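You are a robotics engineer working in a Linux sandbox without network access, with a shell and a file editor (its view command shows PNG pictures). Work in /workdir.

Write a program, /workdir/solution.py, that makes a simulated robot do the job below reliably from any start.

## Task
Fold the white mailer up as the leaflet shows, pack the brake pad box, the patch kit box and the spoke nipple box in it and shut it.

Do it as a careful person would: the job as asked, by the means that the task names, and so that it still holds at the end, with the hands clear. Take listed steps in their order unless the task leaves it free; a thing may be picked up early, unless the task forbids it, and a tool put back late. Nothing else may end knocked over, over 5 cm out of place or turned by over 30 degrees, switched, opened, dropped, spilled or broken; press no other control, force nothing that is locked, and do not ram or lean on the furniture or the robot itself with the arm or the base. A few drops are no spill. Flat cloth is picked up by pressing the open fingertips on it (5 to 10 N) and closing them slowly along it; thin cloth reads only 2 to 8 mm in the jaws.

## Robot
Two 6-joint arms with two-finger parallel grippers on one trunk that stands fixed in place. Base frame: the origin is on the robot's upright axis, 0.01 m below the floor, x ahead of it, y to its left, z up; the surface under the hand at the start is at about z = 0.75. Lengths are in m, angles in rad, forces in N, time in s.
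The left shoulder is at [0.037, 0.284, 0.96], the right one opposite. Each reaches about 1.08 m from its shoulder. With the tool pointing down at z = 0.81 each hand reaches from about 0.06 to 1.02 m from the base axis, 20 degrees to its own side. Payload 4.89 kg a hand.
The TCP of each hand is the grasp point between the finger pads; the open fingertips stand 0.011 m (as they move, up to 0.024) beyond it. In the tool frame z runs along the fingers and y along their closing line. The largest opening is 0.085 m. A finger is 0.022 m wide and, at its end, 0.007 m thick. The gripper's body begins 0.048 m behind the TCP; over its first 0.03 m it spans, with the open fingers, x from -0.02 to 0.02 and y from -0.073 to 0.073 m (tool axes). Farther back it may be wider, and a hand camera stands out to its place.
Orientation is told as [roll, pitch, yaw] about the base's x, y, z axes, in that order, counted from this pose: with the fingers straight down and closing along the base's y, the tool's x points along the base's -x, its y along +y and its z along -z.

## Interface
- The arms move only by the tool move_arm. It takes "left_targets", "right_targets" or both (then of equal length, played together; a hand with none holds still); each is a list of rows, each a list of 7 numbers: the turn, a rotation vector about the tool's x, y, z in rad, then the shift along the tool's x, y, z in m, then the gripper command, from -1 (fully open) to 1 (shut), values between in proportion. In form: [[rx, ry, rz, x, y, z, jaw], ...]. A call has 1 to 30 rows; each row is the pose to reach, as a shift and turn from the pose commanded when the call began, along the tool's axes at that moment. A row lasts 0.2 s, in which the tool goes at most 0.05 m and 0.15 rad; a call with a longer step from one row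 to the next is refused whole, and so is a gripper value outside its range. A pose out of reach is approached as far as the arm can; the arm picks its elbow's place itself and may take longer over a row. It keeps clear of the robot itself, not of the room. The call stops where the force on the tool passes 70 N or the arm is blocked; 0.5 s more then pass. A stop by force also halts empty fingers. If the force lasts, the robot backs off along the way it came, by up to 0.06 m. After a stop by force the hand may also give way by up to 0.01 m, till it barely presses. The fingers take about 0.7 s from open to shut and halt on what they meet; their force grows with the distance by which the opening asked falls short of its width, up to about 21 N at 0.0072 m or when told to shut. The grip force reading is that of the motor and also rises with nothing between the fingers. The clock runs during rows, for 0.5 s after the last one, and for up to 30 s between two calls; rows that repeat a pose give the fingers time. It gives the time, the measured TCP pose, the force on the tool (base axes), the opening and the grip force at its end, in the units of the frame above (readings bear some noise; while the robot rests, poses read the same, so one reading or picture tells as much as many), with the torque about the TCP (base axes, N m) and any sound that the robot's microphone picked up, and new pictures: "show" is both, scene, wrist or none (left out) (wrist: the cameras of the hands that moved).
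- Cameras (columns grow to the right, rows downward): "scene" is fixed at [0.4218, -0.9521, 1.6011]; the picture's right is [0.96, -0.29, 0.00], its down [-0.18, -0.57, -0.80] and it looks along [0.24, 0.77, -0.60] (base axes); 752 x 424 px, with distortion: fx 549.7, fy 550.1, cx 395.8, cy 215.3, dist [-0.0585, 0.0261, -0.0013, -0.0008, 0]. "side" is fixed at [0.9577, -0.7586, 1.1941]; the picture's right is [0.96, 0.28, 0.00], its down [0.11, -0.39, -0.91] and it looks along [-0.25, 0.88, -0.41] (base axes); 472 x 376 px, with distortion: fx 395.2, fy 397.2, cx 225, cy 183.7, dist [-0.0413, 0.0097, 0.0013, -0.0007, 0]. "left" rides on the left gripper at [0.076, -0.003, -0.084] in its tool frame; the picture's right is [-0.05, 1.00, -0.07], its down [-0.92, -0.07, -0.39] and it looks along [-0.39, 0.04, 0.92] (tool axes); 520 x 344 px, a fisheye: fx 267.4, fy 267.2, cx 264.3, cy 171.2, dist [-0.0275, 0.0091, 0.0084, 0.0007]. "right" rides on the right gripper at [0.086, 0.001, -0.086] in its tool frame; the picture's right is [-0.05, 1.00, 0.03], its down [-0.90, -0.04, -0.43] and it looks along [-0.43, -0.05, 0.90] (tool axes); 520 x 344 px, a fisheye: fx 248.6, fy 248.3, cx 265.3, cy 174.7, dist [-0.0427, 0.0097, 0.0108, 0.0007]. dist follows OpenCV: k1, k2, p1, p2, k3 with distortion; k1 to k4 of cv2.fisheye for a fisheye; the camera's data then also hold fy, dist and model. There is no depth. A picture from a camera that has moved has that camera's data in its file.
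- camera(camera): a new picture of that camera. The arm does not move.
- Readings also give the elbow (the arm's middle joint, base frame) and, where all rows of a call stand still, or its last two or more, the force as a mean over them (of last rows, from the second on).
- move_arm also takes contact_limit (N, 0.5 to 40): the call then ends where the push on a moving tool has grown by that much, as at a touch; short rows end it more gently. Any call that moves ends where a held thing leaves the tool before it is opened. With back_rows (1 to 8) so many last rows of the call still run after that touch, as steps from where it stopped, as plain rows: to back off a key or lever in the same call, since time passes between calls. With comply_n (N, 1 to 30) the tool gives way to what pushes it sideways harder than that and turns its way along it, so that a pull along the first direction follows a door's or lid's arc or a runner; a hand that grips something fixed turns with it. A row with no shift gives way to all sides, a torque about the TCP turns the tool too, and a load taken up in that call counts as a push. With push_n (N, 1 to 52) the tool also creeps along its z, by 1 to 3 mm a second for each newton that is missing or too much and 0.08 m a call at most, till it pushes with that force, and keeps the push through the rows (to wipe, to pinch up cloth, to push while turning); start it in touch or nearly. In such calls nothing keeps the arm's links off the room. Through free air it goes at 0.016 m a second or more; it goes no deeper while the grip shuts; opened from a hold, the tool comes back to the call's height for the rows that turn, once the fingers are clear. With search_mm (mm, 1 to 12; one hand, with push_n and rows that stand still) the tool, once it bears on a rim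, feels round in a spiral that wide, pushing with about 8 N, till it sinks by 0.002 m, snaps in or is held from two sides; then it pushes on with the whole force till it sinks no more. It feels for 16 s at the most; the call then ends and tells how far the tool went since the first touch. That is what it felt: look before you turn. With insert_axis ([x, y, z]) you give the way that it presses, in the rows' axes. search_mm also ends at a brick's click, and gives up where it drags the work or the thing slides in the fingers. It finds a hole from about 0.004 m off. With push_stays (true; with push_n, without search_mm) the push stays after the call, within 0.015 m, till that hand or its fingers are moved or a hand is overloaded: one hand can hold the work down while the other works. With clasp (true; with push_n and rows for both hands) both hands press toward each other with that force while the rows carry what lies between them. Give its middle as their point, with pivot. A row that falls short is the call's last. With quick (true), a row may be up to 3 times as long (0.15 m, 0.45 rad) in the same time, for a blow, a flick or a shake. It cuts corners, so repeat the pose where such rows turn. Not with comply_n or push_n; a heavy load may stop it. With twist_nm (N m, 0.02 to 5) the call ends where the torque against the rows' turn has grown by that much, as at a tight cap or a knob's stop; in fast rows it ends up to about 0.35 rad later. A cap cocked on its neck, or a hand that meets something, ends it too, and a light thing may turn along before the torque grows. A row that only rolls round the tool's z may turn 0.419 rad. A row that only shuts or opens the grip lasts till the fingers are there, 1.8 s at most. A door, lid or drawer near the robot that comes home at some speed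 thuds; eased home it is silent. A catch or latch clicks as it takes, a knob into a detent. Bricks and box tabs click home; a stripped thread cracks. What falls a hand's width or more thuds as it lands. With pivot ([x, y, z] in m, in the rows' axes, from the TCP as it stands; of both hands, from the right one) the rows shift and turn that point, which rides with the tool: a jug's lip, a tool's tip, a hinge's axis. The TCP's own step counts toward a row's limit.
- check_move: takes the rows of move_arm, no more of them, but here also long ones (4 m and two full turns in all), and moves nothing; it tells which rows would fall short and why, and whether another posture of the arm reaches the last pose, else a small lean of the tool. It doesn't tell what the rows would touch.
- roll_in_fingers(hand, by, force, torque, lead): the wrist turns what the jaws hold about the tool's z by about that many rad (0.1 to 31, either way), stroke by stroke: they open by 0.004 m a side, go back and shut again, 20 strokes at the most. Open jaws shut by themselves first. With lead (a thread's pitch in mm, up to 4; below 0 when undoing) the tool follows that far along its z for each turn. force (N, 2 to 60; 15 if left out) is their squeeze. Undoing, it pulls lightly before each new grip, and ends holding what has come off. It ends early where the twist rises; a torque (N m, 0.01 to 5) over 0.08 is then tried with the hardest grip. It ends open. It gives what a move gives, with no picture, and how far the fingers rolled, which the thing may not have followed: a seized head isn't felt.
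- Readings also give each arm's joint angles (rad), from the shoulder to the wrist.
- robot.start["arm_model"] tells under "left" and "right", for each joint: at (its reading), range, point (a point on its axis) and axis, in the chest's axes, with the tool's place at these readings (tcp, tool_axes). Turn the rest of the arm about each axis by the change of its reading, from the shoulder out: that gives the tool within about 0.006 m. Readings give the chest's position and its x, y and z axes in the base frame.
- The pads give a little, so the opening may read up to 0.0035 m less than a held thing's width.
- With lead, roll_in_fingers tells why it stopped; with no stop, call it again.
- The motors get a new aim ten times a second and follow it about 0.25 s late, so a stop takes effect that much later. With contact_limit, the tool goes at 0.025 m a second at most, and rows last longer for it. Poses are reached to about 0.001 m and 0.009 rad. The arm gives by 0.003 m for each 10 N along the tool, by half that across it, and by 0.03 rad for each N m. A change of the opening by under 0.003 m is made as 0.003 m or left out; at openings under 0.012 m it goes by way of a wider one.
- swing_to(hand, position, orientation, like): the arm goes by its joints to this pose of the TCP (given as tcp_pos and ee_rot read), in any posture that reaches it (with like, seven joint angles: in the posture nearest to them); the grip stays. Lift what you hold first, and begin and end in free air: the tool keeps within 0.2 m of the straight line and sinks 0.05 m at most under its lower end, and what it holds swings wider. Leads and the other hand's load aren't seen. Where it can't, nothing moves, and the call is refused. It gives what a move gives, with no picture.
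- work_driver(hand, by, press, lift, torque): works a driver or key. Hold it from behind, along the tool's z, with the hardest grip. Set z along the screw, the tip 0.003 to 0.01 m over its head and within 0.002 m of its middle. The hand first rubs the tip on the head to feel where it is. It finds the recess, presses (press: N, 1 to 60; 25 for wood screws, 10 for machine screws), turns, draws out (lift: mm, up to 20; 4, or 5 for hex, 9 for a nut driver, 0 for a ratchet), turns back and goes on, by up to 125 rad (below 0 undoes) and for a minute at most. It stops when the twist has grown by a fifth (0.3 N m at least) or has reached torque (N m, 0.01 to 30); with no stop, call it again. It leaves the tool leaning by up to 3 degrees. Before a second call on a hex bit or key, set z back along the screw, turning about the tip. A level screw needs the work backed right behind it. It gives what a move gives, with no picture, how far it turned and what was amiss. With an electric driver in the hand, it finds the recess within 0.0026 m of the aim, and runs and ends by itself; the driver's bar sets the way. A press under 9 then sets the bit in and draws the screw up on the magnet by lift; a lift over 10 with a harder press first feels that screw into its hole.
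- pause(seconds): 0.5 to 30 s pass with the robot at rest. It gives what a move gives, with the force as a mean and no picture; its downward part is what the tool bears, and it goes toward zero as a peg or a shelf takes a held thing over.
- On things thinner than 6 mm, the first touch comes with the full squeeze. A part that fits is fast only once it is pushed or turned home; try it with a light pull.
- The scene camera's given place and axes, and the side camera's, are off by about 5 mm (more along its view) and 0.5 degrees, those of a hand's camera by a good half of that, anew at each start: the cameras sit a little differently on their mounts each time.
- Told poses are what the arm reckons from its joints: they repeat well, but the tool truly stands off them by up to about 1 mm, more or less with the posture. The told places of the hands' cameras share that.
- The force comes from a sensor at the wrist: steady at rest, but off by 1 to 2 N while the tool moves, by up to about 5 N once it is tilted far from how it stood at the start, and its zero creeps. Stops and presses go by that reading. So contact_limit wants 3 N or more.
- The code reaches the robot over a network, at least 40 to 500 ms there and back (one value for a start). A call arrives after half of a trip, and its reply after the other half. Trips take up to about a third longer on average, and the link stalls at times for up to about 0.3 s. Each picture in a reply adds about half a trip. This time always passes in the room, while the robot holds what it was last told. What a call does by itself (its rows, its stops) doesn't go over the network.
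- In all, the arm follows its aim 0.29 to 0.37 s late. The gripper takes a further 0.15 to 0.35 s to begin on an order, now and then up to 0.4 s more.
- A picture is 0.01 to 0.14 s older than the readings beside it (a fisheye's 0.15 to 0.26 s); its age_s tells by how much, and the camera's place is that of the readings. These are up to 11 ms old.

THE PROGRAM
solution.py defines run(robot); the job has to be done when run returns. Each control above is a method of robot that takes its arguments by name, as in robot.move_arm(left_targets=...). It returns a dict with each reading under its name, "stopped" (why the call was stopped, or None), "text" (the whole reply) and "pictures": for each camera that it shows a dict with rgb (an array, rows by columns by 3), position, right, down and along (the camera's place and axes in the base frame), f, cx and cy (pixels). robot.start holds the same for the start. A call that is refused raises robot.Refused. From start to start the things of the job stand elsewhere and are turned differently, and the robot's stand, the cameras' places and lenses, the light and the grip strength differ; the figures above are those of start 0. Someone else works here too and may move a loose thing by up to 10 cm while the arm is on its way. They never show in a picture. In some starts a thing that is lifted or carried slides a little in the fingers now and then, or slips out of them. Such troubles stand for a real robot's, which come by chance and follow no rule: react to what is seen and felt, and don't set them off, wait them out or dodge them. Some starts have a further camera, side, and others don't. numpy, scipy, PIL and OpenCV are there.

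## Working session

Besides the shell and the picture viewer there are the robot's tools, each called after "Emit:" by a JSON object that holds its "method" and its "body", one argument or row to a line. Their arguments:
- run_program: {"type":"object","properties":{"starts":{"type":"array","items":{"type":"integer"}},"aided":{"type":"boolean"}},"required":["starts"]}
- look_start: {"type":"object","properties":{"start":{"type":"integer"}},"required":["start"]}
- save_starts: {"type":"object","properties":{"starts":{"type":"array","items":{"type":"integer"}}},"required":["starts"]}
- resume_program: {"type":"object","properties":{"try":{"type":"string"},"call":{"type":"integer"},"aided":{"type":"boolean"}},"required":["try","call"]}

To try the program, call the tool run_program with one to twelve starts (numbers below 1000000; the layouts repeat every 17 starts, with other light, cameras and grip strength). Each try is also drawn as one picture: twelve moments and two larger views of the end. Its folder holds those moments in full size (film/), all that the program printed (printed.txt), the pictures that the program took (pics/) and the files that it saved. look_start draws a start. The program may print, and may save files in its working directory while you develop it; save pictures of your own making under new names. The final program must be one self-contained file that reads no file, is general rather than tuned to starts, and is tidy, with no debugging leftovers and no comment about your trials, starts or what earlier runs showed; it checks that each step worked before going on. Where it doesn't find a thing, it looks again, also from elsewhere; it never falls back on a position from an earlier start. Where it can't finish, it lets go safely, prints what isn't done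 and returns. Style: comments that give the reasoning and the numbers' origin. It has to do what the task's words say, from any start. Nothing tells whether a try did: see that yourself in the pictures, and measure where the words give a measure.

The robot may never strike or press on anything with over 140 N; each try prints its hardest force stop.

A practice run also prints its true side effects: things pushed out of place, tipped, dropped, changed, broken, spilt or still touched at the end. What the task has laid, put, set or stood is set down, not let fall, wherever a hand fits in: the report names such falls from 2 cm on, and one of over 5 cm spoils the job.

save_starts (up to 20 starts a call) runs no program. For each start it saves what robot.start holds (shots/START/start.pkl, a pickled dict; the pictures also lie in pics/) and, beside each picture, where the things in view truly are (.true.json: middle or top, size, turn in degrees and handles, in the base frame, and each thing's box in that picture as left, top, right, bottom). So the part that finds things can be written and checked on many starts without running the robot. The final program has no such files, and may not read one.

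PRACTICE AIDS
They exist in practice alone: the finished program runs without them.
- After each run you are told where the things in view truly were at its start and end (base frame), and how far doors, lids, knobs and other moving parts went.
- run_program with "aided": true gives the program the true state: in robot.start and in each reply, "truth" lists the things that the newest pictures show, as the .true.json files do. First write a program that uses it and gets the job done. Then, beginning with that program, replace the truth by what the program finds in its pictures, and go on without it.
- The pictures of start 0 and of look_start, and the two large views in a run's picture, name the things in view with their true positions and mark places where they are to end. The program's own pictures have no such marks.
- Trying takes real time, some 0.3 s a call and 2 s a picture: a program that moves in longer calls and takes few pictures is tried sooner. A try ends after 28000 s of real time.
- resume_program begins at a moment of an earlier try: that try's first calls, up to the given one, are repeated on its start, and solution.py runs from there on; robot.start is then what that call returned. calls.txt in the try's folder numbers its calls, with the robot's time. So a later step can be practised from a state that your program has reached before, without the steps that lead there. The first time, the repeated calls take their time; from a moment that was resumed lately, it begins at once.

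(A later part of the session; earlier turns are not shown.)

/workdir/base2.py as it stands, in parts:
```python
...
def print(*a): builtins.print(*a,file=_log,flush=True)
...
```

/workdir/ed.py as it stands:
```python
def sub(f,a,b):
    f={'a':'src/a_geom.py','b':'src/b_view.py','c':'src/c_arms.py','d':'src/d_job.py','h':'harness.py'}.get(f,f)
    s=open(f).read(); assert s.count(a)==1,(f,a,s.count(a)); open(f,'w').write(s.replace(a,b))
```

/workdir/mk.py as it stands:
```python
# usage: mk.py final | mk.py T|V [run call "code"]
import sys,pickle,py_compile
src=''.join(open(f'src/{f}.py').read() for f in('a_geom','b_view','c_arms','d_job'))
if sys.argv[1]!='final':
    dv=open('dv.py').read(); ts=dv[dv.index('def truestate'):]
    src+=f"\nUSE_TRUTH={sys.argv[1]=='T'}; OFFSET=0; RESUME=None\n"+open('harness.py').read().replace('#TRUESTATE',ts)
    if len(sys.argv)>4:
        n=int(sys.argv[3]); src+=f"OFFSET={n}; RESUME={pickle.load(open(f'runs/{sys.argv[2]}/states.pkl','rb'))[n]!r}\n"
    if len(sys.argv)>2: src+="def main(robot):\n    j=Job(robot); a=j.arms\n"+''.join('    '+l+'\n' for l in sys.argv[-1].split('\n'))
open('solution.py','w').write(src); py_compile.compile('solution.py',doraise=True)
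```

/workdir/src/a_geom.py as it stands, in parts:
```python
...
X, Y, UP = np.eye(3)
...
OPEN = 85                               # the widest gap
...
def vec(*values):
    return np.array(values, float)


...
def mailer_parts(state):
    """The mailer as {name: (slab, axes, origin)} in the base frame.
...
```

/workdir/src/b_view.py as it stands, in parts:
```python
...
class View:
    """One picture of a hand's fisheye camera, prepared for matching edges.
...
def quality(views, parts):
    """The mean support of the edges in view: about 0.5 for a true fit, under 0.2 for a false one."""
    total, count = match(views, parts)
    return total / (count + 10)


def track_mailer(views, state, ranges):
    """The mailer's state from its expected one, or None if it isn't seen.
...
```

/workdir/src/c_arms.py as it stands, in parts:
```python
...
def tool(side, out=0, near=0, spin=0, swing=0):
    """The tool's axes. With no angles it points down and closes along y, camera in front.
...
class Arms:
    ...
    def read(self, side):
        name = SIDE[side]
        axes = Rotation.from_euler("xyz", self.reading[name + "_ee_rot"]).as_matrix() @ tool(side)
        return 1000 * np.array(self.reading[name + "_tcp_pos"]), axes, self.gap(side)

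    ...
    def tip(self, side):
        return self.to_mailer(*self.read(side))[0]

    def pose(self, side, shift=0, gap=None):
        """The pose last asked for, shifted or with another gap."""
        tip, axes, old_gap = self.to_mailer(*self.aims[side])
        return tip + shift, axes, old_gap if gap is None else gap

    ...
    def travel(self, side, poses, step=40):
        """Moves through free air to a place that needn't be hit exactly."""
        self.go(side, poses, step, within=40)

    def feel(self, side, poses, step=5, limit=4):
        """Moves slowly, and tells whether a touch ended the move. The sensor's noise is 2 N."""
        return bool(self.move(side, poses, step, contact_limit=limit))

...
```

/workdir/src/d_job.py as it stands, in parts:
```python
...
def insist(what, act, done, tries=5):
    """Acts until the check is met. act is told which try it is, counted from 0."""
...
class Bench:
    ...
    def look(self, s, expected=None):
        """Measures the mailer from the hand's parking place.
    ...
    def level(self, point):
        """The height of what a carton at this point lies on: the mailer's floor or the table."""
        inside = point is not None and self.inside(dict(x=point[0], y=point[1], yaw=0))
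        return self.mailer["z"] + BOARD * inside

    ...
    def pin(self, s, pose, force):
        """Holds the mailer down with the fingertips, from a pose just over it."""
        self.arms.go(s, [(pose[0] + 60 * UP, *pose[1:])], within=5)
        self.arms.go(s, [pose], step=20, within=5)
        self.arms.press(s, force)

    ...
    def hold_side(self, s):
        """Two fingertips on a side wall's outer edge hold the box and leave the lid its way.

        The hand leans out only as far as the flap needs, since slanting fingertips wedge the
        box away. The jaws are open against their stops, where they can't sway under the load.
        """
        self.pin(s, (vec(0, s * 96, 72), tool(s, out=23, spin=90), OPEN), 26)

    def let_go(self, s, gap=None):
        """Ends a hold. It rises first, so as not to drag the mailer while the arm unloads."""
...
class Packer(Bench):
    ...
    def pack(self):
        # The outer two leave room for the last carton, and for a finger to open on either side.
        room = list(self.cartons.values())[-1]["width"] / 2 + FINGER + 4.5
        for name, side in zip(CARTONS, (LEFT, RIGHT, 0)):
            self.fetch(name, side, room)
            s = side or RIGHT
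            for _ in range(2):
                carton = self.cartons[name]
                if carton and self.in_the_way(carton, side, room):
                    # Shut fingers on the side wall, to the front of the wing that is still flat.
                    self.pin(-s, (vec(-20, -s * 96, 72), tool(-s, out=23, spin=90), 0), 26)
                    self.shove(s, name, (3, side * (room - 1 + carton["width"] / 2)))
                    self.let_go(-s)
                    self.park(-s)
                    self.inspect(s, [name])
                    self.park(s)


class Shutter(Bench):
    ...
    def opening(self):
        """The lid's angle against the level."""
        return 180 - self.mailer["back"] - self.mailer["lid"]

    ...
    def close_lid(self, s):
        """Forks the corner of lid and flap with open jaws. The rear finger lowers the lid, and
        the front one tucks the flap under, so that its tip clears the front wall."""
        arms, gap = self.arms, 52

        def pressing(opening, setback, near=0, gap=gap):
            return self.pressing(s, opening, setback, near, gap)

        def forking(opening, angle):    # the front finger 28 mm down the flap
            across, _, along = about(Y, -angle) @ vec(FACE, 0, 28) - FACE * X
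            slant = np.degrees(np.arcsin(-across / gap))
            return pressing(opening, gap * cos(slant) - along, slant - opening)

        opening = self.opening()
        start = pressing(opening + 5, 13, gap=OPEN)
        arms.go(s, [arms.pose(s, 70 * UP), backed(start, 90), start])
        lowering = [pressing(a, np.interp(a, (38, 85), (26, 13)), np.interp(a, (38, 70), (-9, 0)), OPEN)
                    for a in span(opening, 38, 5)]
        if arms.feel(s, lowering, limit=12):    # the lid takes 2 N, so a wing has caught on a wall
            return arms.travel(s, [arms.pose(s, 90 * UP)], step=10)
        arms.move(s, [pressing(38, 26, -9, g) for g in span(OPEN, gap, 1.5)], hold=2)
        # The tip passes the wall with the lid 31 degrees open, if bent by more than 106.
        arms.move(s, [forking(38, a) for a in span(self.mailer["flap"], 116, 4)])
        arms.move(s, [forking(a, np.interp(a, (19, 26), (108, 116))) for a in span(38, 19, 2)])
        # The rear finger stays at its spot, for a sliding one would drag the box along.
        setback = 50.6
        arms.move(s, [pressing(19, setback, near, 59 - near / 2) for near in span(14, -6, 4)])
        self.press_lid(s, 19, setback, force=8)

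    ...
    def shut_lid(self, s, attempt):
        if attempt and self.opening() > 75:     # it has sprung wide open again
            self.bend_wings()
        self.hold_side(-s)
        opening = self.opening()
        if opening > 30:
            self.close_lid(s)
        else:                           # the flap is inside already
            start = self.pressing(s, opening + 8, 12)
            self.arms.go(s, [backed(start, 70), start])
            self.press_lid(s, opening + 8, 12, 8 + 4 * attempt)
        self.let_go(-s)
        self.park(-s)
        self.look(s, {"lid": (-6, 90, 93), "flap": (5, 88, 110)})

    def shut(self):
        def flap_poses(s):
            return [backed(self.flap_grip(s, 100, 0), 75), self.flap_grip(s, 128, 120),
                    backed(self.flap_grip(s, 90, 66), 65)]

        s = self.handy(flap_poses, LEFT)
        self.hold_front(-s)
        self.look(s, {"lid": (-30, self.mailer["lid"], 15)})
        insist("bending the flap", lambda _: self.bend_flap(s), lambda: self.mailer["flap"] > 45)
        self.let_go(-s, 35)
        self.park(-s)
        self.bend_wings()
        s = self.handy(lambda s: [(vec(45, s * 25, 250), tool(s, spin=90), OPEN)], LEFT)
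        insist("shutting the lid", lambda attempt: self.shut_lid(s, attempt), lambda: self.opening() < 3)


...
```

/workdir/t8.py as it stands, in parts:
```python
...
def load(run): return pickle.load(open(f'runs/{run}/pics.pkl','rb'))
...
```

```bash
cd /workdir && cat > e13.py <<'EOF'
from ed import sub
sub('d','''        The hand leans out only as far as the flap needs, since slanting fingertips wedge the
        box away. The jaws are open against their stops, where they can't sway under the load.
        """
        self.pin(s, (vec(0, s * 96, 72), tool(s, out=23, spin=90), OPEN), 26)
''','''        The hand leans out only as far as the flap needs, since slanting fingertips wedge the
        box away. The jaws are open against their stops, where they can't sway under the load.
        20 N holds the 4 N that the lid pushes by; from some 24 N on, the tips skid off the edge.
        """
        self.pin(s, (vec(0, s * 96, 72), tool(s, out=22, spin=90), OPEN), 20)
''')
sub('d','tool(-s, out=23, spin=90), 0), 26)','tool(-s, out=22, spin=90), 0), 20)')
sub('d','''        if arms.feel(s, lowering, limit=12):    # the lid takes 2 N, so a wing has caught on a wall
            return arms.travel(s, [arms.pose(s, 90 * UP)], step=10)
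''','''        # The lid takes 2 N, so at 12 N a wing has caught on a wall. And if the other hand has
        # sunk below its wall's top, which is 68 mm up, the finger would only drag the box along.
        for stage in range(0, len(lowering), 3):
            if arms.feel(s, lowering[stage:stage + 3], limit=12) or arms.tip(-s)[2] < 62:
                return arms.travel(s, [arms.pose(s, 90 * UP)], step=10)
''')
sub('d','''self.look(s, {"lid": (-6, 90, 93), "flap": (5, 88, 110)})''','''self.look(s, {"lid": (-30, 90, 93), "flap": (5, 88, 110)})''')
sub('d','''        insist("shutting the lid", lambda attempt: self.shut_lid(s, attempt), lambda: self.opening() < 3)
''','''        # A lid that is home lies on the front wall, which takes it 2 degrees past the level.
        insist("shutting the lid", lambda attempt: self.shut_lid(s, attempt), lambda: self.opening() < 0.5)
''')
EOF
python3 e13.py && cat src/b_view.py | sed -n '/^def track_mailer/,/^def /p'
```

```text
def track_mailer(views, state, ranges):
    """The mailer's state from its expected one, or None if it isn't seen.

    ranges: the folds that were just worked, each with the least and greatest angle to try.
    """
    def score(guess):
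        return match(views, mailer_parts(guess), 2)[0]

    def fold_by_fold(guess):
        for _, (name, ends) in product(range(2), ranges.items()):
            guess = max(({**guess, name: angle} for angle in span(*ends, 3)), key=score)
        return guess

    failed = {name: ends[0] for name, ends in ranges.items()}       # a second guess to begin from
    spreads = {name: 6 if name in ranges else 2 for name in PANELS if name != "floor"}
    spreads.update(x=6, y=6, yaw=3)
    fits = []
    # First where it should be; then as far off as someone may have moved it.
    for reach, step, turn in ((12, 3, 4), (120, 6, 36)):
        fit = search(views, mailer_parts, state, reach, step, span(-turn, turn, step / 3))
        fit = max(fold_by_fold(fit), fold_by_fold({**fit, **failed}), key=score)
        fit = refine(views, mailer_parts, fit, spreads)
        fits.append((quality(views, mailer_parts(fit)), fit))
        if fits[-1][0] > 0.33:
            break
    grade, fit = max(fits, key=lambda pair: pair[0])
    return fit if grade > 0.22 else None


# For each carton: its hue and the band round it in degrees, its saturation out of the glare, and
# its usual length and width. Red has wood and orange cloth for neighbours, so its limits are tight.
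CARTONS = {"brake pad box": (357, 24, 0.4, 82, 41),
           "patch kit box": (140, 40, 0.25, 70, 42),
           "spoke nipple box": (220, 35, 0.25, 55, 40)}
CARTON_HEIGHT = 16              # all of these sizes are first guesses, which the fit corrects


def carton_parts(state):
```

```bash
cd /workdir && cat t21.py; cat t23.py | head -20
```

```text
import glob,pickle,sys
exec(''.join(open(f'src/{f}.py').read() for f in('a_geom','b_view')))
from multiprocessing import Pool
def job(d):
    out=[]
    for p in pickle.load(open(d+'/pics.pkl','rb')):
        if not p['tag'].startswith('shut_lid') or 'true' not in p: continue
        v=View(p['pic'],p['hand'],p['mount'],p['blocks']); tr=p['true']
        f=track_mailer([v],p['prior'],{'lid':(-6,93),'flap':(5,110)})
        g={(l,t):match([v],mailer_parts({**f,'lid':l,'flap':t}),2) for l in (tr['lid'],54,90) for t in (tr['flap'],88)}
        out.append(f"{d[5:]} true {tr['lid']:.0f},{tr['flap']:.0f} fit {f['lid']:.0f},{f['flap']:.0f} q{quality([v],mailer_parts(f)):.2f} ")
    return out
with Pool(4) as P:
    for o in P.map(job,[d for d in sorted(glob.glob('runs/051_*')+glob.glob('runs/048_*')+glob.glob('runs/05[4578]_start828126')+glob.glob('runs/061*'))]): print(' | '.join(o))
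exec(open('dv.py').read())
d=sys.argv[1]; n=int(sys.argv[2])
for p in pickle.load(open(f'runs/{d}/pics.pkl','rb')):
    if p['n']!=n: continue
    v=View(p['pic'],p['hand'],p['mount'],p['blocks']); f=p['fit']
    print(p['seen'], p['truth']['white mailer tuck flap']['now'])
    for t in range(0,100,6): print(t, [tuple(np.round(match([v],mailer_parts({**f,'flap':t}),s),1)) for s in (2,1)])
    sheet([draw(v,None),draw(v,mailer_parts(f)),draw(v,mailer_parts({**f,'flap':63}))],2)
```

```bash
cd /workdir && cat > t21.py <<'EOF'
import glob,pickle,sys
exec(''.join(open(f'src/{f}.py').read() for f in('a_geom','b_view')))
from multiprocessing import Pool
def job(d):
    out=[]
    try: P=pickle.load(open(d+'/pics.pkl','rb'))
    except Exception: return out
    for p in P:
        if not p['tag'].startswith('shut_lid') or 'true' not in p or len(p.get('views',[0]))>1: continue
        v=View(p['pic'],p['hand'],p['mount'],p['blocks']); tr=p['true']
        f=track_mailer([v],p['prior'],{'lid':(-30,93),'flap':(5,110)})
        out.append(f"{d[5:]} was {tr['lid']:.0f},{tr['flap']:.0f} now "+(f"{f['lid']:.0f},{f['flap']:.0f} op{180-f['back']-f['lid']:.1f} q{quality([v],mailer_parts(f)):.2f}" if f else 'None'))
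    return out[:1]
with Pool(4) as P:
    for o in P.map(job,[d for d in sorted(glob.glob('runs/085_*')+glob.glob('runs/081_*')+glob.glob('runs/078_*')+glob.glob('runs/05[4578]_start828126')+glob.glob('runs/069*779321'))]): print(' | '.join(o))
EOF
python3 t21.py; python3 mk.py V; python3 - <<'EOF'
import glob,random
used={int(d.split('start')[1]) for d in glob.glob('/workdir/runs/*_start*')}
print(len(used)); print([(n,n%17) for n in (371869,561940,828126,779321,592219,27)])
random.seed(1313)
print([random.randrange(1000,58000)*17+l for l in (0,3,5,8,12,15)])
EOF
```

```text
054_start828126 was 52,49 now 52,52 op36.4 q0.35
055_start828126 was 18,81 now 17,83 op73.5 q0.39
057_start828126 was 55,9 now 55,7 op34.0 q0.42
058_start828126 was 53,51 now 52,53 op36.8 q0.35
069_start779321 was -2,62 now -2,62 op92.8 q0.39
078_start170006 was 91,98 now 91,98 op-2.0 q0.35
078_start202954 was 91,86 now 91,86 op-2.7 q0.36
078_start340014 was 92,110 now 92,110 op-3.2 q0.37
078_start400941 was 92,85 now 92,85 op-3.2 q0.33
078_start473880 was 89,107 now 89,107 op-0.6 q0.31
078_start474454 was 91,98 now 91,98 op-1.6 q0.35
078_start488369 was 92,92 now 92,92 op-3.2 q0.33
078_start510009 was 92,82 now 92,82 op-3.0 q0.35
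078_start587063 was 92,95 now 92,95 op-3.1 q0.33
078_start680012 was 92,98 now 92,98 op-2.9 q0.36
078_start898585 was 92,76 now 92,76 op-2.8 q0.38
078_start907896 was 91,110 now 91,110 op-2.9 q0.34
081_start13794 was 92,98 now 92,98 op-3.3 q0.36
081_start160568 was 92,110 now 92,110 op-3.0 q0.36
081_start301379 was 91,95 now 91,95 op-2.2 q0.36
081_start307028 was 92,86 now 92,86 op-3.1 q0.38
081_start391391 was 92,110 now 92,110 op-2.4 q0.38
081_start419218 was 92,80 now 92,80 op-2.6 q0.37
081_start426891 was 91,79 now 91,79 op-2.6 q0.36
081_start530417 was 93,83 now 93,83 op-3.3 q0.35
081_start539304 was 91,92 now 91,92 op-2.9 q0.33
081_start591216 was 76,111 now 76,111 op12.2 q0.33
081_start734200 was 92,93 now 92,93 op-3.1 q0.35
081_start744156 was 92,98 now 92,98 op-3.1 q0.35
085_start371869 was -8,68 now -8,69 op98.4 q0.43
085_start529855 was 92,95 now 92,95 op-3.2 q0.31
085_start561940 was 91,86 now 91,86 op-2.6 q0.36
92
[(371869, 11), (561940, 5), (828126, 5), (779321, 7), (592219, 7), (27, 10)]
[705619, 487920, 250262, 760537, 698916, 426409]
```

Emit:
{"method": "run_program", "body": {
  "starts": [371869,561940,828126,779321,27,473880,705619,487920,760537,698916],
  "aided": true
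}}

```text
start 371869: the program ran to its end; ended at 962 s after 478 calls; force stops 0; side effects: none; picture: runs/089_start371869/film.png
truly, at the start (base frame, m): white mailer middle [0.602, -0.002, 0.74], turned -80.0 degrees; brake pad box middle [0.603, 0.356, 0.747], turned -73.0 degrees; white mailer inside top [0.606, -0.002, 0.742], turned -80.0 degrees; patch kit box middle [0.648, -0.321, 0.747], turned -107.0 degrees; spoke nipple box middle [0.747, -0.316, 0.747], turned -96.0 degrees; white mailer left inner wall middle [0.569, 0.192, 0.74], turned to 0.0 degrees (shut 90.0, open 0.0); white mailer left wall top middle [0.575, 0.157, 0.74], turned to 0.0 degrees (shut 90.0, open 0.0); white mailer left outer wall middle [0.581, 0.122, 0.74], turned to -0.0 degrees (shut 90.0, open 0.0); white mailer left back ear middle [0.669, 0.126, 0.74], turned to 0.0 degrees (shut 90.0, open 0.0); white mailer left front ear middle [0.496, 0.096, 0.74], turned to -0.0 degrees (shut 90.0, open 0.0); white mailer right inner wall middle [0.635, -0.197, 0.74], turned to 0.0 degrees (shut 90.0, open 0.0); white mailer left lid wing middle [0.758, 0.132, 0.74], turned to 0.0 degrees (shut 90.0, open 0.0); white mailer back wall middle [0.69, 0.013, 0.74], turned to -0.0 degrees (shut 90.0, open 0.0); white mailer right wall top middle [0.629, -0.162, 0.74], turned to 0.0 degrees (shut 90.0, open 0.0); white mailer front wall middle [0.514, -0.017, 0.74], turned to 0.0 degrees (shut 90.0, open 0.0); white mailer right outer wall middle [0.623, -0.127, 0.74], turned to -0.0 degrees (shut 90.0, open 0.0)
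truly, at the end (base frame, m): white mailer middle [0.609, -0.002, 0.74], turned -89.0 degrees; brake pad box middle [0.611, 0.049, 0.75], turned 1.0 degrees; white mailer inside top [0.613, -0.002, 0.742], turned -89.0 degrees; patch kit box middle [0.613, -0.053, 0.75], turned -179.0 degrees; spoke nipple box middle [0.613, -0.003, 0.75], turned -179.0 degrees; white mailer left wall top middle [0.607, 0.088, 0.805], turned to 92.9 degrees (shut 90.0, open 0.0); white mailer right wall top middle [0.611, -0.093, 0.805], turned to 93.2 degrees (shut 90.0, open 0.0); white mailer left front ear middle [0.575, 0.087, 0.772], turned to 89.5 degrees (shut 90.0, open 0.0); white mailer left outer wall middle [0.607, 0.091, 0.773], turned to 89.6 degrees (shut 90.0, open 0.0); white mailer right front ear middle [0.579, -0.093, 0.772], turned to 89.5 degrees (shut 90.0, open 0.0); white mailer left lid wing middle [0.608, 0.08, 0.779], turned to 89.6 degrees (shut 90.0, open 0.0); white mailer right outer wall middle [0.611, -0.096, 0.773], turned to 89.6 degrees (shut 90.0, open 0.0); white mailer left inner wall middle [0.607, 0.084, 0.773], turned to 86.4 degrees (shut 90.0, open 0.0); white mailer right lid wing middle [0.612, -0.084, 0.779], turned to 89.9 degrees (shut 90.0, open 0.0); white mailer right inner wall middle [0.611, -0.089, 0.773], turned to 86.1 degrees (shut 90.0, open 0.0); white mailer left back ear middle [0.638, 0.088, 0.771], turned to 89.5 degrees (shut 90.0, open 0.0)
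truly, parts that move: white mailer left inner wall turns from 90 (shut) to 0 (open) degrees: 0 at the start, 0 to 109.9 on the way, 86.4 at the end; white mailer left wall top turns from 90 (shut) to 0 (open) degrees: 0 at the start, 0 to 99 on the way, 92.9 at the end; white mailer left outer wall turns from 90 (shut) to 0 (open) degrees: -0 at the start, -0 to 90.4 on the way, 89.6 at the end; white mailer left back ear turns from 90 (shut) to 0 (open) degrees: 0 at the start, -37 to 156.7 on the way, 89.5 at the end; white mailer left front ear turns from 90 (shut) to 0 (open) degrees: -0 at the start, -25.4 to 160.2 on the way, 89.5 at the end; white mailer right inner wall turns from 90 (shut) to 0 (open) degrees: 0 at the start, 0 to 110.2 on the way, 86.1 at the end; white mailer left lid wing turns from 90 (shut) to 0 (open) degrees: 0 at the start, -0.1 to 165.9 on the way, 89.6 at the end; white mailer back wall turns from 90 (shut) to 0 (open) degrees: -0 at the start, -0 to 92.4 on the way, 91.1 at the end
The mailer is folded, packed and shut.

start 561940: the program ran to its end; ended at 911 s after 449 calls; force stops 0; side effects: none; picture: runs/089_start561940/film.png
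truly, at the start (base frame, m): white mailer middle [0.646, -0.029, 0.745], turned -109.0 degrees; brake pad box middle [0.636, 0.342, 0.752], turned 27.0 degrees; white mailer inside top [0.65, -0.031, 0.746], turned -109.0 degrees; patch kit box middle [0.664, -0.325, 0.751], turned -103.0 degrees; spoke nipple box middle [0.771, -0.307, 0.752], turned -95.0 degrees; white mailer right inner wall middle [0.58, -0.215, 0.745], turned to 0.0 degrees (shut 90.0, open 0.0); white mailer right wall top middle [0.592, -0.182, 0.745], turned to 0.0 degrees (shut 90.0, open 0.0); white mailer left front ear middle [0.602, 0.108, 0.745], turned to -0.0 degrees (shut 90.0, open 0.0); white mailer right outer wall middle [0.604, -0.148, 0.745], turned to -0.0 degrees (shut 90.0, open 0.0); white mailer right front ear middle [0.525, -0.108, 0.745], turned to -0.0 degrees (shut 90.0, open 0.0); white mailer right back ear middle [0.69, -0.167, 0.745], turned to 0.0 degrees (shut 90.0, open 0.0); white mailer front wall middle [0.563, 0.0, 0.745], turned to 0.0 degrees (shut 90.0, open 0.0); white mailer left outer wall middle [0.688, 0.09, 0.745], turned to -0.0 degrees (shut 90.0, open 0.0); white mailer left wall top middle [0.7, 0.123, 0.745], turned to 0.0 degrees (shut 90.0, open 0.0); white mailer left inner wall middle [0.712, 0.157, 0.745], turned to 0.0 degrees (shut 90.0, open 0.0); white mailer right lid wing middle [0.777, -0.188, 0.745], turned to 0.0 degrees (shut 90.0, open 0.0)
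truly, at the end (base frame, m): white mailer middle [0.648, 0.01, 0.745], turned -90.0 degrees; brake pad box middle [0.649, 0.062, 0.755], turned 0.0 degrees; white mailer inside top [0.652, 0.01, 0.746], turned -90.0 degrees; patch kit box middle [0.651, -0.043, 0.754], turned -179.0 degrees; spoke nipple box middle [0.65, 0.01, 0.755], turned -180.0 degrees; white mailer left wall top middle [0.647, 0.1, 0.81], turned to 91.6 degrees (shut 90.0, open 0.0); white mailer right wall top middle [0.648, -0.08, 0.81], turned to 93.1 degrees (shut 90.0, open 0.0); white mailer left lid wing middle [0.647, 0.092, 0.787], turned to 89.2 degrees (shut 90.0, open 0.0); white mailer left front ear middle [0.615, 0.1, 0.776], turned to 89.5 degrees (shut 90.0, open 0.0); white mailer right front ear middle [0.616, -0.08, 0.776], turned to 89.5 degrees (shut 90.0, open 0.0); white mailer right lid wing middle [0.648, -0.072, 0.787], turned to 89.4 degrees (shut 90.0, open 0.0); white mailer left outer wall middle [0.647, 0.104, 0.778], turned to 89.6 degrees (shut 90.0, open 0.0); white mailer right outer wall middle [0.648, -0.083, 0.778], turned to 89.6 degrees (shut 90.0, open 0.0); white mailer left inner wall middle [0.647, 0.097, 0.778], turned to 87.8 degrees (shut 90.0, open 0.0); white mailer right inner wall middle [0.648, -0.076, 0.778], turned to 86.3 degrees (shut 90.0, open 0.0); white mailer left back ear middle [0.678, 0.1, 0.776], turned to 89.5 degrees (shut 90.0, open 0.0)
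truly, parts that move: white mailer right inner wall turns from 90 (shut) to 0 (open) degrees: 0 at the start, 0 to 104.4 on the way, 86.3 at the end; white mailer right wall top turns from 90 (shut) to 0 (open) degrees: 0 at the start, 0 to 99.1 on the way, 93.1 at the end; white mailer left front ear turns from 90 (shut) to 0 (open) degrees: -0 at the start, -23.5 to 162 on the way, 89.5 at the end; white mailer right outer wall turns from 90 (shut) to 0 (open) degrees: -0 at the start, -0 to 90.4 on the way, 89.6 at the end; white mailer right front ear turns from 90 (shut) to 0 (open) degrees: -0 at the start, -23.5 to 161 on the way, 89.5 at the end; white mailer right back ear turns from 90 (shut) to 0 (open) degrees: 0 at the start, -37.9 to 156.3 on the way, 89.5 at the end; white mailer front wall turns from 90 (shut) to 0 (open) degrees: 0 at the start, 0 to 146.5 on the way, 89.2 at the end; white mailer left outer wall turns from 90 (shut) to 0 (open) degrees: -0 at the start, -0.5 to 90.4 on the way, 89.6 at the end
The mailer is folded, packed and shut.

start 828126: the program ran to its end; ended at 1025 s after 494 calls; force stops 0; side effects: none; picture: runs/089_start828126/film.png
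truly, at the start (base frame, m): white mailer middle [0.646, -0.029, 0.745], turned -109.0 degrees; brake pad box middle [0.636, 0.342, 0.752], turned 27.0 degrees; white mailer inside top [0.65, -0.031, 0.746], turned -109.0 degrees; patch kit box middle [0.664, -0.325, 0.751], turned -103.0 degrees; spoke nipple box middle [0.771, -0.307, 0.752], turned -95.0 degrees; white mailer left inner wall middle [0.712, 0.157, 0.745], turned to 0.0 degrees (shut 90.0, open 0.0); white mailer left wall top middle [0.7, 0.123, 0.745], turned to 0.0 degrees (shut 90.0, open 0.0); white mailer left outer wall middle [0.688, 0.09, 0.745], turned to -0.0 degrees (shut 90.0, open 0.0); white mailer left front ear middle [0.602, 0.108, 0.745], turned to -0.0 degrees (shut 90.0, open 0.0); white mailer left back ear middle [0.767, 0.05, 0.745], turned to 0.0 degrees (shut 90.0, open 0.0); white mailer right inner wall middle [0.58, -0.215, 0.745], turned to 0.0 degrees (shut 90.0, open 0.0); white mailer right wall top middle [0.592, -0.182, 0.745], turned to 0.0 degrees (shut 90.0, open 0.0); white mailer right back ear middle [0.69, -0.167, 0.745], turned to 0.0 degrees (shut 90.0, open 0.0); white mailer right outer wall middle [0.604, -0.148, 0.745], turned to -0.0 degrees (shut 90.0, open 0.0); white mailer front wall middle [0.563, 0.0, 0.745], turned to 0.0 degrees (shut 90.0, open 0.0); white mailer right lid wing middle [0.777, -0.188, 0.745], turned to 0.0 degrees (shut 90.0, open 0.0)
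truly, at the end (base frame, m): white mailer middle [0.664, -0.01, 0.745], turned -91.0 degrees; brake pad box middle [0.668, 0.042, 0.755], turned -1.0 degrees; white mailer inside top [0.668, -0.01, 0.746], turned -91.0 degrees; patch kit box middle [0.667, -0.063, 0.754], turned 179.0 degrees; spoke nipple box middle [0.666, -0.011, 0.755], turned 179.0 degrees; white mailer left wall top middle [0.665, 0.08, 0.81], turned to 91.8 degrees (shut 90.0, open 0.0); white mailer right wall top middle [0.662, -0.1, 0.81], turned to 89.5 degrees (shut 90.0, open 0.0); white mailer left front ear middle [0.634, 0.081, 0.776], turned to 89.5 degrees (shut 90.0, open 0.0); white mailer left outer wall middle [0.665, 0.084, 0.778], turned to 89.6 degrees (shut 90.0, open 0.0); white mailer right front ear middle [0.631, -0.099, 0.776], turned to 89.5 degrees (shut 90.0, open 0.0); white mailer right outer wall middle [0.662, -0.103, 0.778], turned to 89.6 degrees (shut 90.0, open 0.0); white mailer left lid wing middle [0.667, 0.073, 0.784], turned to 89.2 degrees (shut 90.0, open 0.0); white mailer right lid wing middle [0.664, -0.092, 0.784], turned to 89.6 degrees (shut 90.0, open 0.0); white mailer left inner wall middle [0.665, 0.077, 0.778], turned to 87.5 degrees (shut 90.0, open 0.0); white mailer right inner wall middle [0.663, -0.096, 0.778], turned to 89.8 degrees (shut 90.0, open 0.0); white mailer left back ear middle [0.696, 0.08, 0.776], turned to 89.5 degrees (shut 90.0, open 0.0)
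truly, parts that move: white mailer left inner wall turns from 90 (shut) to 0 (open) degrees: 0 at the start, 0 to 101.6 on the way, 87.5 at the end; white mailer left wall top turns from 90 (shut) to 0 (open) degrees: 0 at the start, -0.7 to 98.8 on the way, 91.8 at the end; white mailer left outer wall turns from 90 (shut) to 0 (open) degrees: -0 at the start, -0.4 to 90.4 on the way, 89.6 at the end; white mailer left front ear turns from 90 (shut) to 0 (open) degrees: -0 at the start, -11 to 161.4 on the way, 89.5 at the end; white mailer left back ear turns from 90 (shut) to 0 (open) degrees: 0 at the start, -15.6 to 154.9 on the way, 89.5 at the end; white mailer right inner wall turns from 90 (shut) to 0 (open) degrees: 0 at the start, 0 to 100.7 on the way, 89.8 at the end; white mailer right wall top turns from 90 (shut) to 0 (open) degrees: 0 at the start, 0 to 99 on the way, 89.5 at the end; white mailer right back ear turns from 90 (shut) to 0 (open) degrees: 0 at the start, -15.6 to 153.7 on the way, 89.5 at the end
The mailer is folded, packed and shut.

start 779321: the program ran to its end; ended at 948 s after 455 calls; force stops 0; side effects: none; picture: runs/089_start779321/film.png
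truly, at the start (base frame, m): white mailer middle [0.395, -0.101, 0.744], turned -58.0 degrees; brake pad box middle [0.42, 0.211, 0.75], turned -86.0 degrees; white mailer inside top [0.398, -0.099, 0.745], turned -58.0 degrees; patch kit box middle [0.381, -0.386, 0.751], turned -85.0 degrees; spoke nipple box middle [0.473, -0.386, 0.75], turned -131.0 degrees; white mailer lid middle [0.544, -0.008, 0.744], turned to -0.0 degrees (shut 90.0, open 0.0); white mailer tuck flap middle [0.615, 0.037, 0.744], turned to -0.0 degrees (shut 90.0, open 0.0); white mailer left lid wing middle [0.488, 0.082, 0.744], turned to 0.0 degrees (shut 90.0, open 0.0); white mailer back wall middle [0.47, -0.054, 0.744], turned to -0.0 degrees (shut 90.0, open 0.0); white mailer right lid wing middle [0.601, -0.098, 0.744], turned to 0.0 degrees (shut 90.0, open 0.0); white mailer left back ear middle [0.408, 0.043, 0.744], turned to 0.0 degrees (shut 90.0, open 0.0); white mailer right back ear middle [0.53, -0.152, 0.744], turned to 0.0 degrees (shut 90.0, open 0.0); white mailer right inner wall middle [0.499, -0.268, 0.744], turned to 0.0 degrees (shut 90.0, open 0.0); white mailer right wall top middle [0.48, -0.238, 0.744], turned to 0.0 degrees (shut 90.0, open 0.0); mailer leaflet middle [0.826, -0.138, 0.875], turned -98.0 degrees; white mailer left outer wall middle [0.328, 0.006, 0.744], turned to -0.0 degrees (shut 90.0, open 0.0)
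truly, at the end (base frame, m): white mailer middle [0.517, -0.082, 0.744], turned -91.0 degrees; brake pad box middle [0.518, -0.03, 0.753], turned -1.0 degrees; white mailer inside top [0.521, -0.082, 0.745], turned -91.0 degrees; patch kit box middle [0.52, -0.137, 0.754], turned 179.0 degrees; spoke nipple box middle [0.52, -0.081, 0.753], turned 179.0 degrees; white mailer right wall top middle [0.515, -0.172, 0.809], turned to 93.5 degrees (shut 90.0, open 0.0); white mailer left wall top middle [0.518, 0.008, 0.809], turned to 92.1 degrees (shut 90.0, open 0.0); white mailer left front ear middle [0.486, 0.009, 0.775], turned to 89.5 degrees (shut 90.0, open 0.0); white mailer right front ear middle [0.484, -0.171, 0.775], turned to 89.5 degrees (shut 90.0, open 0.0); white mailer right outer wall middle [0.515, -0.175, 0.777], turned to 89.6 degrees (shut 90.0, open 0.0); white mailer left outer wall middle [0.518, 0.012, 0.777], turned to 89.6 degrees (shut 90.0, open 0.0); white mailer right lid wing middle [0.517, -0.164, 0.783], turned to 89.1 degrees (shut 90.0, open 0.0); white mailer left lid wing middle [0.519, 0.001, 0.783], turned to 89.1 degrees (shut 90.0, open 0.0); white mailer right inner wall middle [0.516, -0.168, 0.777], turned to 85.9 degrees (shut 90.0, open 0.0); white mailer left inner wall middle [0.518, 0.005, 0.777], turned to 87.3 degrees (shut 90.0, open 0.0); white mailer right back ear middle [0.546, -0.172, 0.775], turned to 89.5 degrees (shut 90.0, open 0.0)
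truly, parts that move: white mailer lid turns from 90 (shut) to 0 (open) degrees: -0 at the start, -57.5 to 91.2 on the way, 91.2 at the end; white mailer tuck flap turns from 90 (shut) to 0 (open) degrees: -0 at the start, -1.9 to 117.8 on the way, 88.4 at the end; white mailer left lid wing turns from 90 (shut) to 0 (open) degrees: 0 at the start, 0 to 162.8 on the way, 89.1 at the end; white mailer back wall turns from 90 (shut) to 0 (open) degrees: -0 at the start, -0 to 91.2 on the way, 91.1 at the end; white mailer right lid wing turns from 90 (shut) to 0 (open) degrees: 0 at the start, -0.5 to 164.5 on the way, 89.1 at the end; white mailer left back ear turns from 90 (shut) to 0 (open) degrees: 0 at the start, -28.4 to 155.2 on the way, 89.5 at the end; white mailer right back ear turns from 90 (shut) to 0 (open) degrees: 0 at the start, -28.4 to 154.7 on the way, 89.5 at the end; white mailer right inner wall turns from 90 (shut) to 0 (open) degrees: 0 at the start, 0 to 109.2 on the way, 85.9 at the end
The mailer is folded, packed and shut.

start 27: the program ran to its end; ended at 1043 s after 485 calls; force stops 0; side effects: none; picture: runs/089_start27/film.png
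truly, at the start (base frame, m): white mailer middle [0.377, 0.022, 0.742], turned -54.0 degrees; brake pad box middle [0.361, 0.431, 0.749], turned -29.0 degrees; white mailer inside top [0.38, 0.024, 0.744], turned -54.0 degrees; patch kit box middle [0.435, -0.257, 0.749], turned -90.0 degrees; spoke nipple box middle [0.528, -0.222, 0.749], turned -95.0 degrees; white mailer left lid wing middle [0.458, 0.211, 0.742], turned to 0.0 degrees (shut 90.0, open 0.0); white mailer tuck flap middle [0.588, 0.174, 0.742], turned to -0.0 degrees (shut 90.0, open 0.0); white mailer lid middle [0.52, 0.125, 0.742], turned to -0.0 degrees (shut 90.0, open 0.0); orange t-shirt middle [0.664, -0.486, 0.771], its own corners (two of the hem, then the upper outer ends) [[0.586, -0.468, 0.742], [0.654, -0.515, 0.745], [0.655, -0.572, 0.742], [0.606, -0.399, 0.742]], the middle of its top edge [0.763, -0.507, 0.75], 18% lying open; white mailer left back ear middle [0.381, 0.167, 0.742], turned to 0.0 degrees (shut 90.0, open 0.0); white mailer back wall middle [0.449, 0.074, 0.742], turned to -0.0 degrees (shut 90.0, open 0.0); white mailer right lid wing middle [0.582, 0.04, 0.742], turned to 0.0 degrees (shut 90.0, open 0.0); white mailer left outer wall middle [0.303, 0.124, 0.742], turned to -0.0 degrees (shut 90.0, open 0.0); white mailer right inner wall middle [0.492, -0.138, 0.742], turned to 0.0 degrees (shut 90.0, open 0.0); white mailer left wall top middle [0.282, 0.153, 0.742], turned to -0.0 degrees (shut 90.0, open 0.0); white mailer right back ear middle [0.515, -0.02, 0.742], turned to 0.0 degrees (shut 90.0, open 0.0)
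truly, at the end (base frame, m): white mailer middle [0.527, 0.061, 0.742], turned -90.0 degrees; brake pad box middle [0.53, 0.113, 0.752], turned 0.0 degrees; white mailer inside top [0.531, 0.061, 0.744], turned -90.0 degrees; patch kit box middle [0.532, 0.007, 0.752], turned 180.0 degrees; spoke nipple box middle [0.531, 0.06, 0.752], turned -180.0 degrees; white mailer left wall top middle [0.527, 0.151, 0.807], turned to 93.8 degrees (shut 90.0, open 0.0); white mailer right wall top middle [0.527, -0.029, 0.807], turned to 92.8 degrees (shut 90.0, open 0.0); white mailer left front ear middle [0.495, 0.151, 0.774], turned to 89.5 degrees (shut 90.0, open 0.0); white mailer left outer wall middle [0.527, 0.154, 0.775], turned to 89.6 degrees (shut 90.0, open 0.0); white mailer right front ear middle [0.495, -0.029, 0.774], turned to 89.5 degrees (shut 90.0, open 0.0); white mailer left lid wing middle [0.528, 0.143, 0.781], turned to 89.6 degrees (shut 90.0, open 0.0); white mailer right outer wall middle [0.527, -0.033, 0.775], turned to 89.6 degrees (shut 90.0, open 0.0); white mailer left inner wall middle [0.527, 0.147, 0.775], turned to 85.5 degrees (shut 90.0, open 0.0); white mailer right lid wing middle [0.528, -0.02, 0.781], turned to 92.0 degrees (shut 90.0, open 0.0); white mailer right inner wall middle [0.527, -0.026, 0.775], turned to 86.6 degrees (shut 90.0, open 0.0); white mailer left back ear middle [0.558, 0.151, 0.773], turned to 89.5 degrees (shut 90.0, open 0.0)
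truly, parts that move: white mailer left lid wing turns from 90 (shut) to 0 (open) degrees: 0 at the start, -0.4 to 164.2 on the way, 89.6 at the end; white mailer tuck flap turns from 90 (shut) to 0 (open) degrees: -0 at the start, -0.2 to 118.3 on the way, 88.4 at the end; white mailer lid turns from 90 (shut) to 0 (open) degrees: -0 at the start, -60.1 to 91.2 on the way, 91.2 at the end; white mailer left back ear turns from 90 (shut) to 0 (open) degrees: 0 at the start, -39.4 to 154.2 on the way, 89.5 at the end; white mailer back wall turns from 90 (shut) to 0 (open) degrees: -0 at the start, -0 to 92.4 on the way, 91.1 at the end; white mailer right lid wing turns from 90 (shut) to 0 (open) degrees: 0 at the start, 0 to 168.6 on the way, 92 at the end; white mailer left outer wall turns from 90 (shut) to 0 (open) degrees: -0 at the start, -0 to 90.4 on the way, 89.6 at the end; white mailer right inner wall turns from 90 (shut) to 0 (open) degrees: 0 at the start, 0 to 98.9 on the way, 86.6 at the end
The mailer is folded, packed and shut.

start 473880: the program ran to its end; ended at 937 s after 446 calls; force stops 0; side effects: none; picture: runs/089_start473880/film.png
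truly, at the start (base frame, m): white mailer middle [0.646, -0.029, 0.745], turned -109.0 degrees; brake pad box middle [0.636, 0.342, 0.752], turned 27.0 degrees; white mailer inside top [0.65, -0.031, 0.746], turned -109.0 degrees; patch kit box middle [0.664, -0.325, 0.751], turned -103.0 degrees; spoke nipple box middle [0.771, -0.307, 0.752], turned -95.0 degrees; white mailer left front ear middle [0.602, 0.108, 0.745], turned to -0.0 degrees (shut 90.0, open 0.0); white mailer left inner wall middle [0.712, 0.157, 0.745], turned to 0.0 degrees (shut 90.0, open 0.0); white mailer left wall top middle [0.7, 0.123, 0.745], turned to 0.0 degrees (shut 90.0, open 0.0); white mailer left outer wall middle [0.688, 0.09, 0.745], turned to -0.0 degrees (shut 90.0, open 0.0); white mailer front wall middle [0.563, 0.0, 0.745], turned to 0.0 degrees (shut 90.0, open 0.0); white mailer left back ear middle [0.767, 0.05, 0.745], turned to 0.0 degrees (shut 90.0, open 0.0); white mailer right inner wall middle [0.58, -0.215, 0.745], turned to 0.0 degrees (shut 90.0, open 0.0); white mailer right wall top middle [0.592, -0.182, 0.745], turned to 0.0 degrees (shut 90.0, open 0.0); white mailer right back ear middle [0.69, -0.167, 0.745], turned to 0.0 degrees (shut 90.0, open 0.0); white mailer right outer wall middle [0.604, -0.148, 0.745], turned to -0.0 degrees (shut 90.0, open 0.0); white mailer right lid wing middle [0.777, -0.188, 0.745], turned to 0.0 degrees (shut 90.0, open 0.0)
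truly, at the end (base frame, m): white mailer middle [0.653, -0.009, 0.745], turned -90.0 degrees; brake pad box middle [0.656, 0.047, 0.755], turned -1.0 degrees; white mailer inside top [0.657, -0.009, 0.746], turned -90.0 degrees; patch kit box middle [0.657, -0.06, 0.754], turned -180.0 degrees; spoke nipple box middle [0.656, -0.009, 0.755], turned -180.0 degrees; white mailer right wall top middle [0.654, -0.099, 0.81], turned to 93.0 degrees (shut 90.0, open 0.0); white mailer left wall top middle [0.653, 0.082, 0.81], turned to 90.0 degrees (shut 90.0, open 0.0); white mailer right front ear middle [0.622, -0.099, 0.776], turned to 89.5 degrees (shut 90.0, open 0.0); white mailer left front ear middle [0.621, 0.081, 0.776], turned to 89.5 degrees (shut 90.0, open 0.0); white mailer right outer wall middle [0.654, -0.102, 0.778], turned to 89.6 degrees (shut 90.0, open 0.0); white mailer left outer wall middle [0.653, 0.085, 0.778], turned to 89.6 degrees (shut 90.0, open 0.0); white mailer right lid wing middle [0.655, -0.091, 0.784], turned to 89.1 degrees (shut 90.0, open 0.0); white mailer left lid wing middle [0.654, 0.074, 0.784], turned to 89.1 degrees (shut 90.0, open 0.0); white mailer right inner wall middle [0.654, -0.095, 0.778], turned to 86.4 degrees (shut 90.0, open 0.0); white mailer left inner wall middle [0.653, 0.078, 0.778], turned to 89.4 degrees (shut 90.0, open 0.0); white mailer right back ear middle [0.685, -0.098, 0.776], turned to 89.5 degrees (shut 90.0, open 0.0)
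truly, parts that move: white mailer left front ear turns from 90 (shut) to 0 (open) degrees: -0 at the start, -25.2 to 161.5 on the way, 89.5 at the end; white mailer left inner wall turns from 90 (shut) to 0 (open) degrees: 0 at the start, 0 to 109.1 on the way, 89.4 at the end; white mailer left wall top turns from 90 (shut) to 0 (open) degrees: 0 at the start, -0.7 to 98.2 on the way, 90 at the end; white mailer left outer wall turns from 90 (shut) to 0 (open) degrees: -0 at the start, -0.2 to 90.4 on the way, 89.6 at the end; white mailer front wall turns from 90 (shut) to 0 (open) degrees: 0 at the start, 0 to 147.1 on the way, 89.2 at the end; white mailer left back ear turns from 90 (shut) to 0 (open) degrees: 0 at the start, -28 to 156.8 on the way, 89.5 at the end; white mailer right inner wall turns from 90 (shut) to 0 (open) degrees: 0 at the start, 0 to 108.7 on the way, 86.4 at the end; white mailer right wall top turns from 90 (shut) to 0 (open) degrees: 0 at the start, 0 to 99.2 on the way, 93 at the end
The mailer is folded, packed and shut.

start 705619: the program ran to its end; ended at 1151 s after 534 calls; force stops 0; side effects: none; picture: runs/089_start705619/film.png
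truly, at the start (base frame, m): white mailer middle [0.609, 0.014, 0.751], turned -75.0 degrees; brake pad box middle [0.556, 0.347, 0.758], turned 41.0 degrees; white mailer inside top [0.613, 0.015, 0.753], turned -75.0 degrees; patch kit box middle [0.716, -0.285, 0.757], turned -100.0 degrees; spoke nipple box middle [0.855, -0.164, 0.758], turned -88.0 degrees; white mailer left back ear middle [0.665, 0.148, 0.751], turned to 0.0 degrees (shut 90.0, open 0.0); white mailer right front ear middle [0.553, -0.119, 0.751], turned to -0.0 degrees (shut 90.0, open 0.0); white mailer left lid wing middle [0.753, 0.162, 0.751], turned to 0.0 degrees (shut 90.0, open 0.0); white mailer left inner wall middle [0.559, 0.205, 0.751], turned to 0.0 degrees (shut 90.0, open 0.0); white mailer left wall top middle [0.568, 0.171, 0.751], turned to 0.0 degrees (shut 90.0, open 0.0); white mailer left outer wall middle [0.577, 0.136, 0.751], turned to -0.0 degrees (shut 90.0, open 0.0); white mailer right inner wall middle [0.659, -0.176, 0.751], turned to 0.0 degrees (shut 90.0, open 0.0); white mailer right wall top middle [0.65, -0.142, 0.751], turned to 0.0 degrees (shut 90.0, open 0.0); white mailer right outer wall middle [0.641, -0.108, 0.751], turned to -0.0 degrees (shut 90.0, open 0.0); white mailer back wall middle [0.695, 0.037, 0.751], turned to -0.0 degrees (shut 90.0, open 0.0); white mailer lid middle [0.78, 0.059, 0.751], turned to -0.0 degrees (shut 90.0, open 0.0)
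truly, at the end (base frame, m): white mailer middle [0.618, -0.007, 0.751], turned -91.0 degrees; brake pad box middle [0.622, 0.049, 0.761], turned -2.0 degrees; white mailer inside top [0.622, -0.007, 0.753], turned -91.0 degrees; patch kit box middle [0.62, -0.059, 0.76], turned 178.0 degrees; spoke nipple box middle [0.621, -0.008, 0.761], turned 178.0 degrees; white mailer right wall top middle [0.616, -0.097, 0.816], turned to 93.1 degrees (shut 90.0, open 0.0); white mailer left wall top middle [0.62, 0.083, 0.816], turned to 92.9 degrees (shut 90.0, open 0.0); white mailer left front ear middle [0.588, 0.084, 0.783], turned to 89.5 degrees (shut 90.0, open 0.0); white mailer right front ear middle [0.584, -0.096, 0.783], turned to 89.5 degrees (shut 90.0, open 0.0); white mailer right outer wall middle [0.616, -0.1, 0.784], turned to 89.6 degrees (shut 90.0, open 0.0); white mailer left outer wall middle [0.62, 0.087, 0.784], turned to 89.6 degrees (shut 90.0, open 0.0); white mailer right lid wing middle [0.618, -0.089, 0.79], turned to 89.7 degrees (shut 90.0, open 0.0); white mailer left lid wing middle [0.621, 0.075, 0.79], turned to 90.0 degrees (shut 90.0, open 0.0); white mailer right inner wall middle [0.616, -0.093, 0.784], turned to 86.3 degrees (shut 90.0, open 0.0); white mailer left inner wall middle [0.62, 0.08, 0.784], turned to 86.5 degrees (shut 90.0, open 0.0); white mailer right back ear middle [0.647, -0.098, 0.782], turned to 89.5 degrees (shut 90.0, open 0.0)
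truly, parts that move: white mailer left back ear turns from 90 (shut) to 0 (open) degrees: 0 at the start, -29.5 to 154.4 on the way, 89.5 at the end; white mailer right front ear turns from 90 (shut) to 0 (open) degrees: -0 at the start, -20.4 to 159.8 on the way, 89.5 at the end; white mailer left lid wing turns from 90 (shut) to 0 (open) degrees: 0 at the start, -1 to 165.1 on the way, 90 at the end; white mailer left inner wall turns from 90 (shut) to 0 (open) degrees: 0 at the start, 0 to 101.9 on the way, 86.5 at the end; white mailer left wall top turns from 90 (shut) to 0 (open) degrees: 0 at the start, 0 to 97.9 on the way, 92.9 at the end; white mailer left outer wall turns from 90 (shut) to 0 (open) degrees: -0 at the start, -0 to 90.3 on the way, 89.6 at the end; white mailer right inner wall turns from 90 (shut) to 0 (open) degrees: 0 at the start, 0 to 99.8 on the way, 86.3 at the end; white mailer right wall top turns from 90 (shut) to 0 (open) degrees: 0 at the start, -0.7 to 98.9 on the way, 93.1 at the end
The mailer is folded, packed and shut.

start 487920: the program ran to its end; ended at 1008 s after 440 calls; force stops 0; side effects: none; picture: runs/089_start487920/film.png
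truly, at the start (base frame, m): white mailer middle [0.581, 0.047, 0.738], turned -93.0 degrees; brake pad box middle [0.728, 0.329, 0.745], turned 144.0 degrees; white mailer inside top [0.585, 0.047, 0.74], turned -93.0 degrees; patch kit box middle [0.55, -0.243, 0.745], turned -144.0 degrees; spoke nipple box middle [0.624, -0.326, 0.745], turned -118.0 degrees; white mailer left inner wall middle [0.59, 0.244, 0.738], turned to 0.0 degrees (shut 90.0, open 0.0); white mailer left back ear middle [0.674, 0.158, 0.738], turned to 0.0 degrees (shut 90.0, open 0.0); white mailer left wall top middle [0.588, 0.209, 0.738], turned to 0.0 degrees (shut 90.0, open 0.0); white mailer left outer wall middle [0.587, 0.173, 0.738], turned to -0.0 degrees (shut 90.0, open 0.0); white mailer left lid wing middle [0.762, 0.144, 0.738], turned to 0.0 degrees (shut 90.0, open 0.0); white mailer right inner wall middle [0.571, -0.15, 0.738], turned to 0.0 degrees (shut 90.0, open 0.0); white mailer left front ear middle [0.499, 0.166, 0.738], turned to -0.0 degrees (shut 90.0, open 0.0); white mailer right back ear middle [0.663, -0.072, 0.738], turned to 0.0 degrees (shut 90.0, open 0.0); white mailer right lid wing middle [0.752, -0.067, 0.738], turned to 0.0 degrees (shut 90.0, open 0.0); white mailer right wall top middle [0.573, -0.115, 0.738], turned to 0.0 degrees (shut 90.0, open 0.0); white mailer back wall middle [0.67, 0.043, 0.738], turned to -0.0 degrees (shut 90.0, open 0.0)
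truly, at the end (base frame, m): white mailer middle [0.594, 0.038, 0.738], turned -90.0 degrees; brake pad box middle [0.596, 0.088, 0.748], turned -180.0 degrees; white mailer inside top [0.598, 0.038, 0.74], turned -90.0 degrees; patch kit box middle [0.597, -0.012, 0.748], turned 180.0 degrees; spoke nipple box middle [0.596, 0.038, 0.748], turned 180.0 degrees; white mailer left wall top middle [0.594, 0.128, 0.803], turned to 89.2 degrees (shut 90.0, open 0.0); white mailer right wall top middle [0.593, -0.052, 0.803], turned to 92.9 degrees (shut 90.0, open 0.0); white mailer left front ear middle [0.562, 0.128, 0.77], turned to 89.5 degrees (shut 90.0, open 0.0); white mailer right front ear middle [0.561, -0.052, 0.77], turned to 89.5 degrees (shut 90.0, open 0.0); white mailer left outer wall middle [0.594, 0.132, 0.771], turned to 89.6 degrees (shut 90.0, open 0.0); white mailer right outer wall middle [0.593, -0.055, 0.771], turned to 89.6 degrees (shut 90.0, open 0.0); white mailer left lid wing middle [0.595, 0.119, 0.777], turned to 91.8 degrees (shut 90.0, open 0.0); white mailer right lid wing middle [0.594, -0.044, 0.777], turned to 89.4 degrees (shut 90.0, open 0.0); white mailer left inner wall middle [0.594, 0.124, 0.771], turned to 90.2 degrees (shut 90.0, open 0.0); white mailer right inner wall middle [0.593, -0.048, 0.771], turned to 86.5 degrees (shut 90.0, open 0.0); white mailer left back ear middle [0.625, 0.128, 0.769], turned to 89.5 degrees (shut 90.0, open 0.0)
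truly, parts that move: white mailer left inner wall turns from 90 (shut) to 0 (open) degrees: 0 at the start, 0 to 108.9 on the way, 90.2 at the end; white mailer left back ear turns from 90 (shut) to 0 (open) degrees: 0 at the start, -28.8 to 155.1 on the way, 89.5 at the end; white mailer left wall top turns from 90 (shut) to 0 (open) degrees: 0 at the start, 0 to 98.6 on the way, 89.2 at the end; white mailer left outer wall turns from 90 (shut) to 0 (open) degrees: -0 at the start, -0 to 90.4 on the way, 89.6 at the end; white mailer left lid wing turns from 90 (shut) to 0 (open) degrees: 0 at the start, -0.7 to 164.6 on the way, 91.8 at the end; white mailer right inner wall turns from 90 (shut) to 0 (open) degrees: 0 at the start, 0 to 109.7 on the way, 86.5 at the end; white mailer left front ear turns from 90 (shut) to 0 (open) degrees: -0 at the start, -17.7 to 159.2 on the way, 89.5 at the end; white mailer right back ear turns from 90 (shut) to 0 (open) degrees: 0 at the start, -28.8 to 156.3 on the way, 89.5 at the end
The mailer is folded, packed and shut.

start 760537: the program ran to its end; ended at 953 s after 467 calls; force stops 0; side effects: none; picture: runs/089_start760537/film.png
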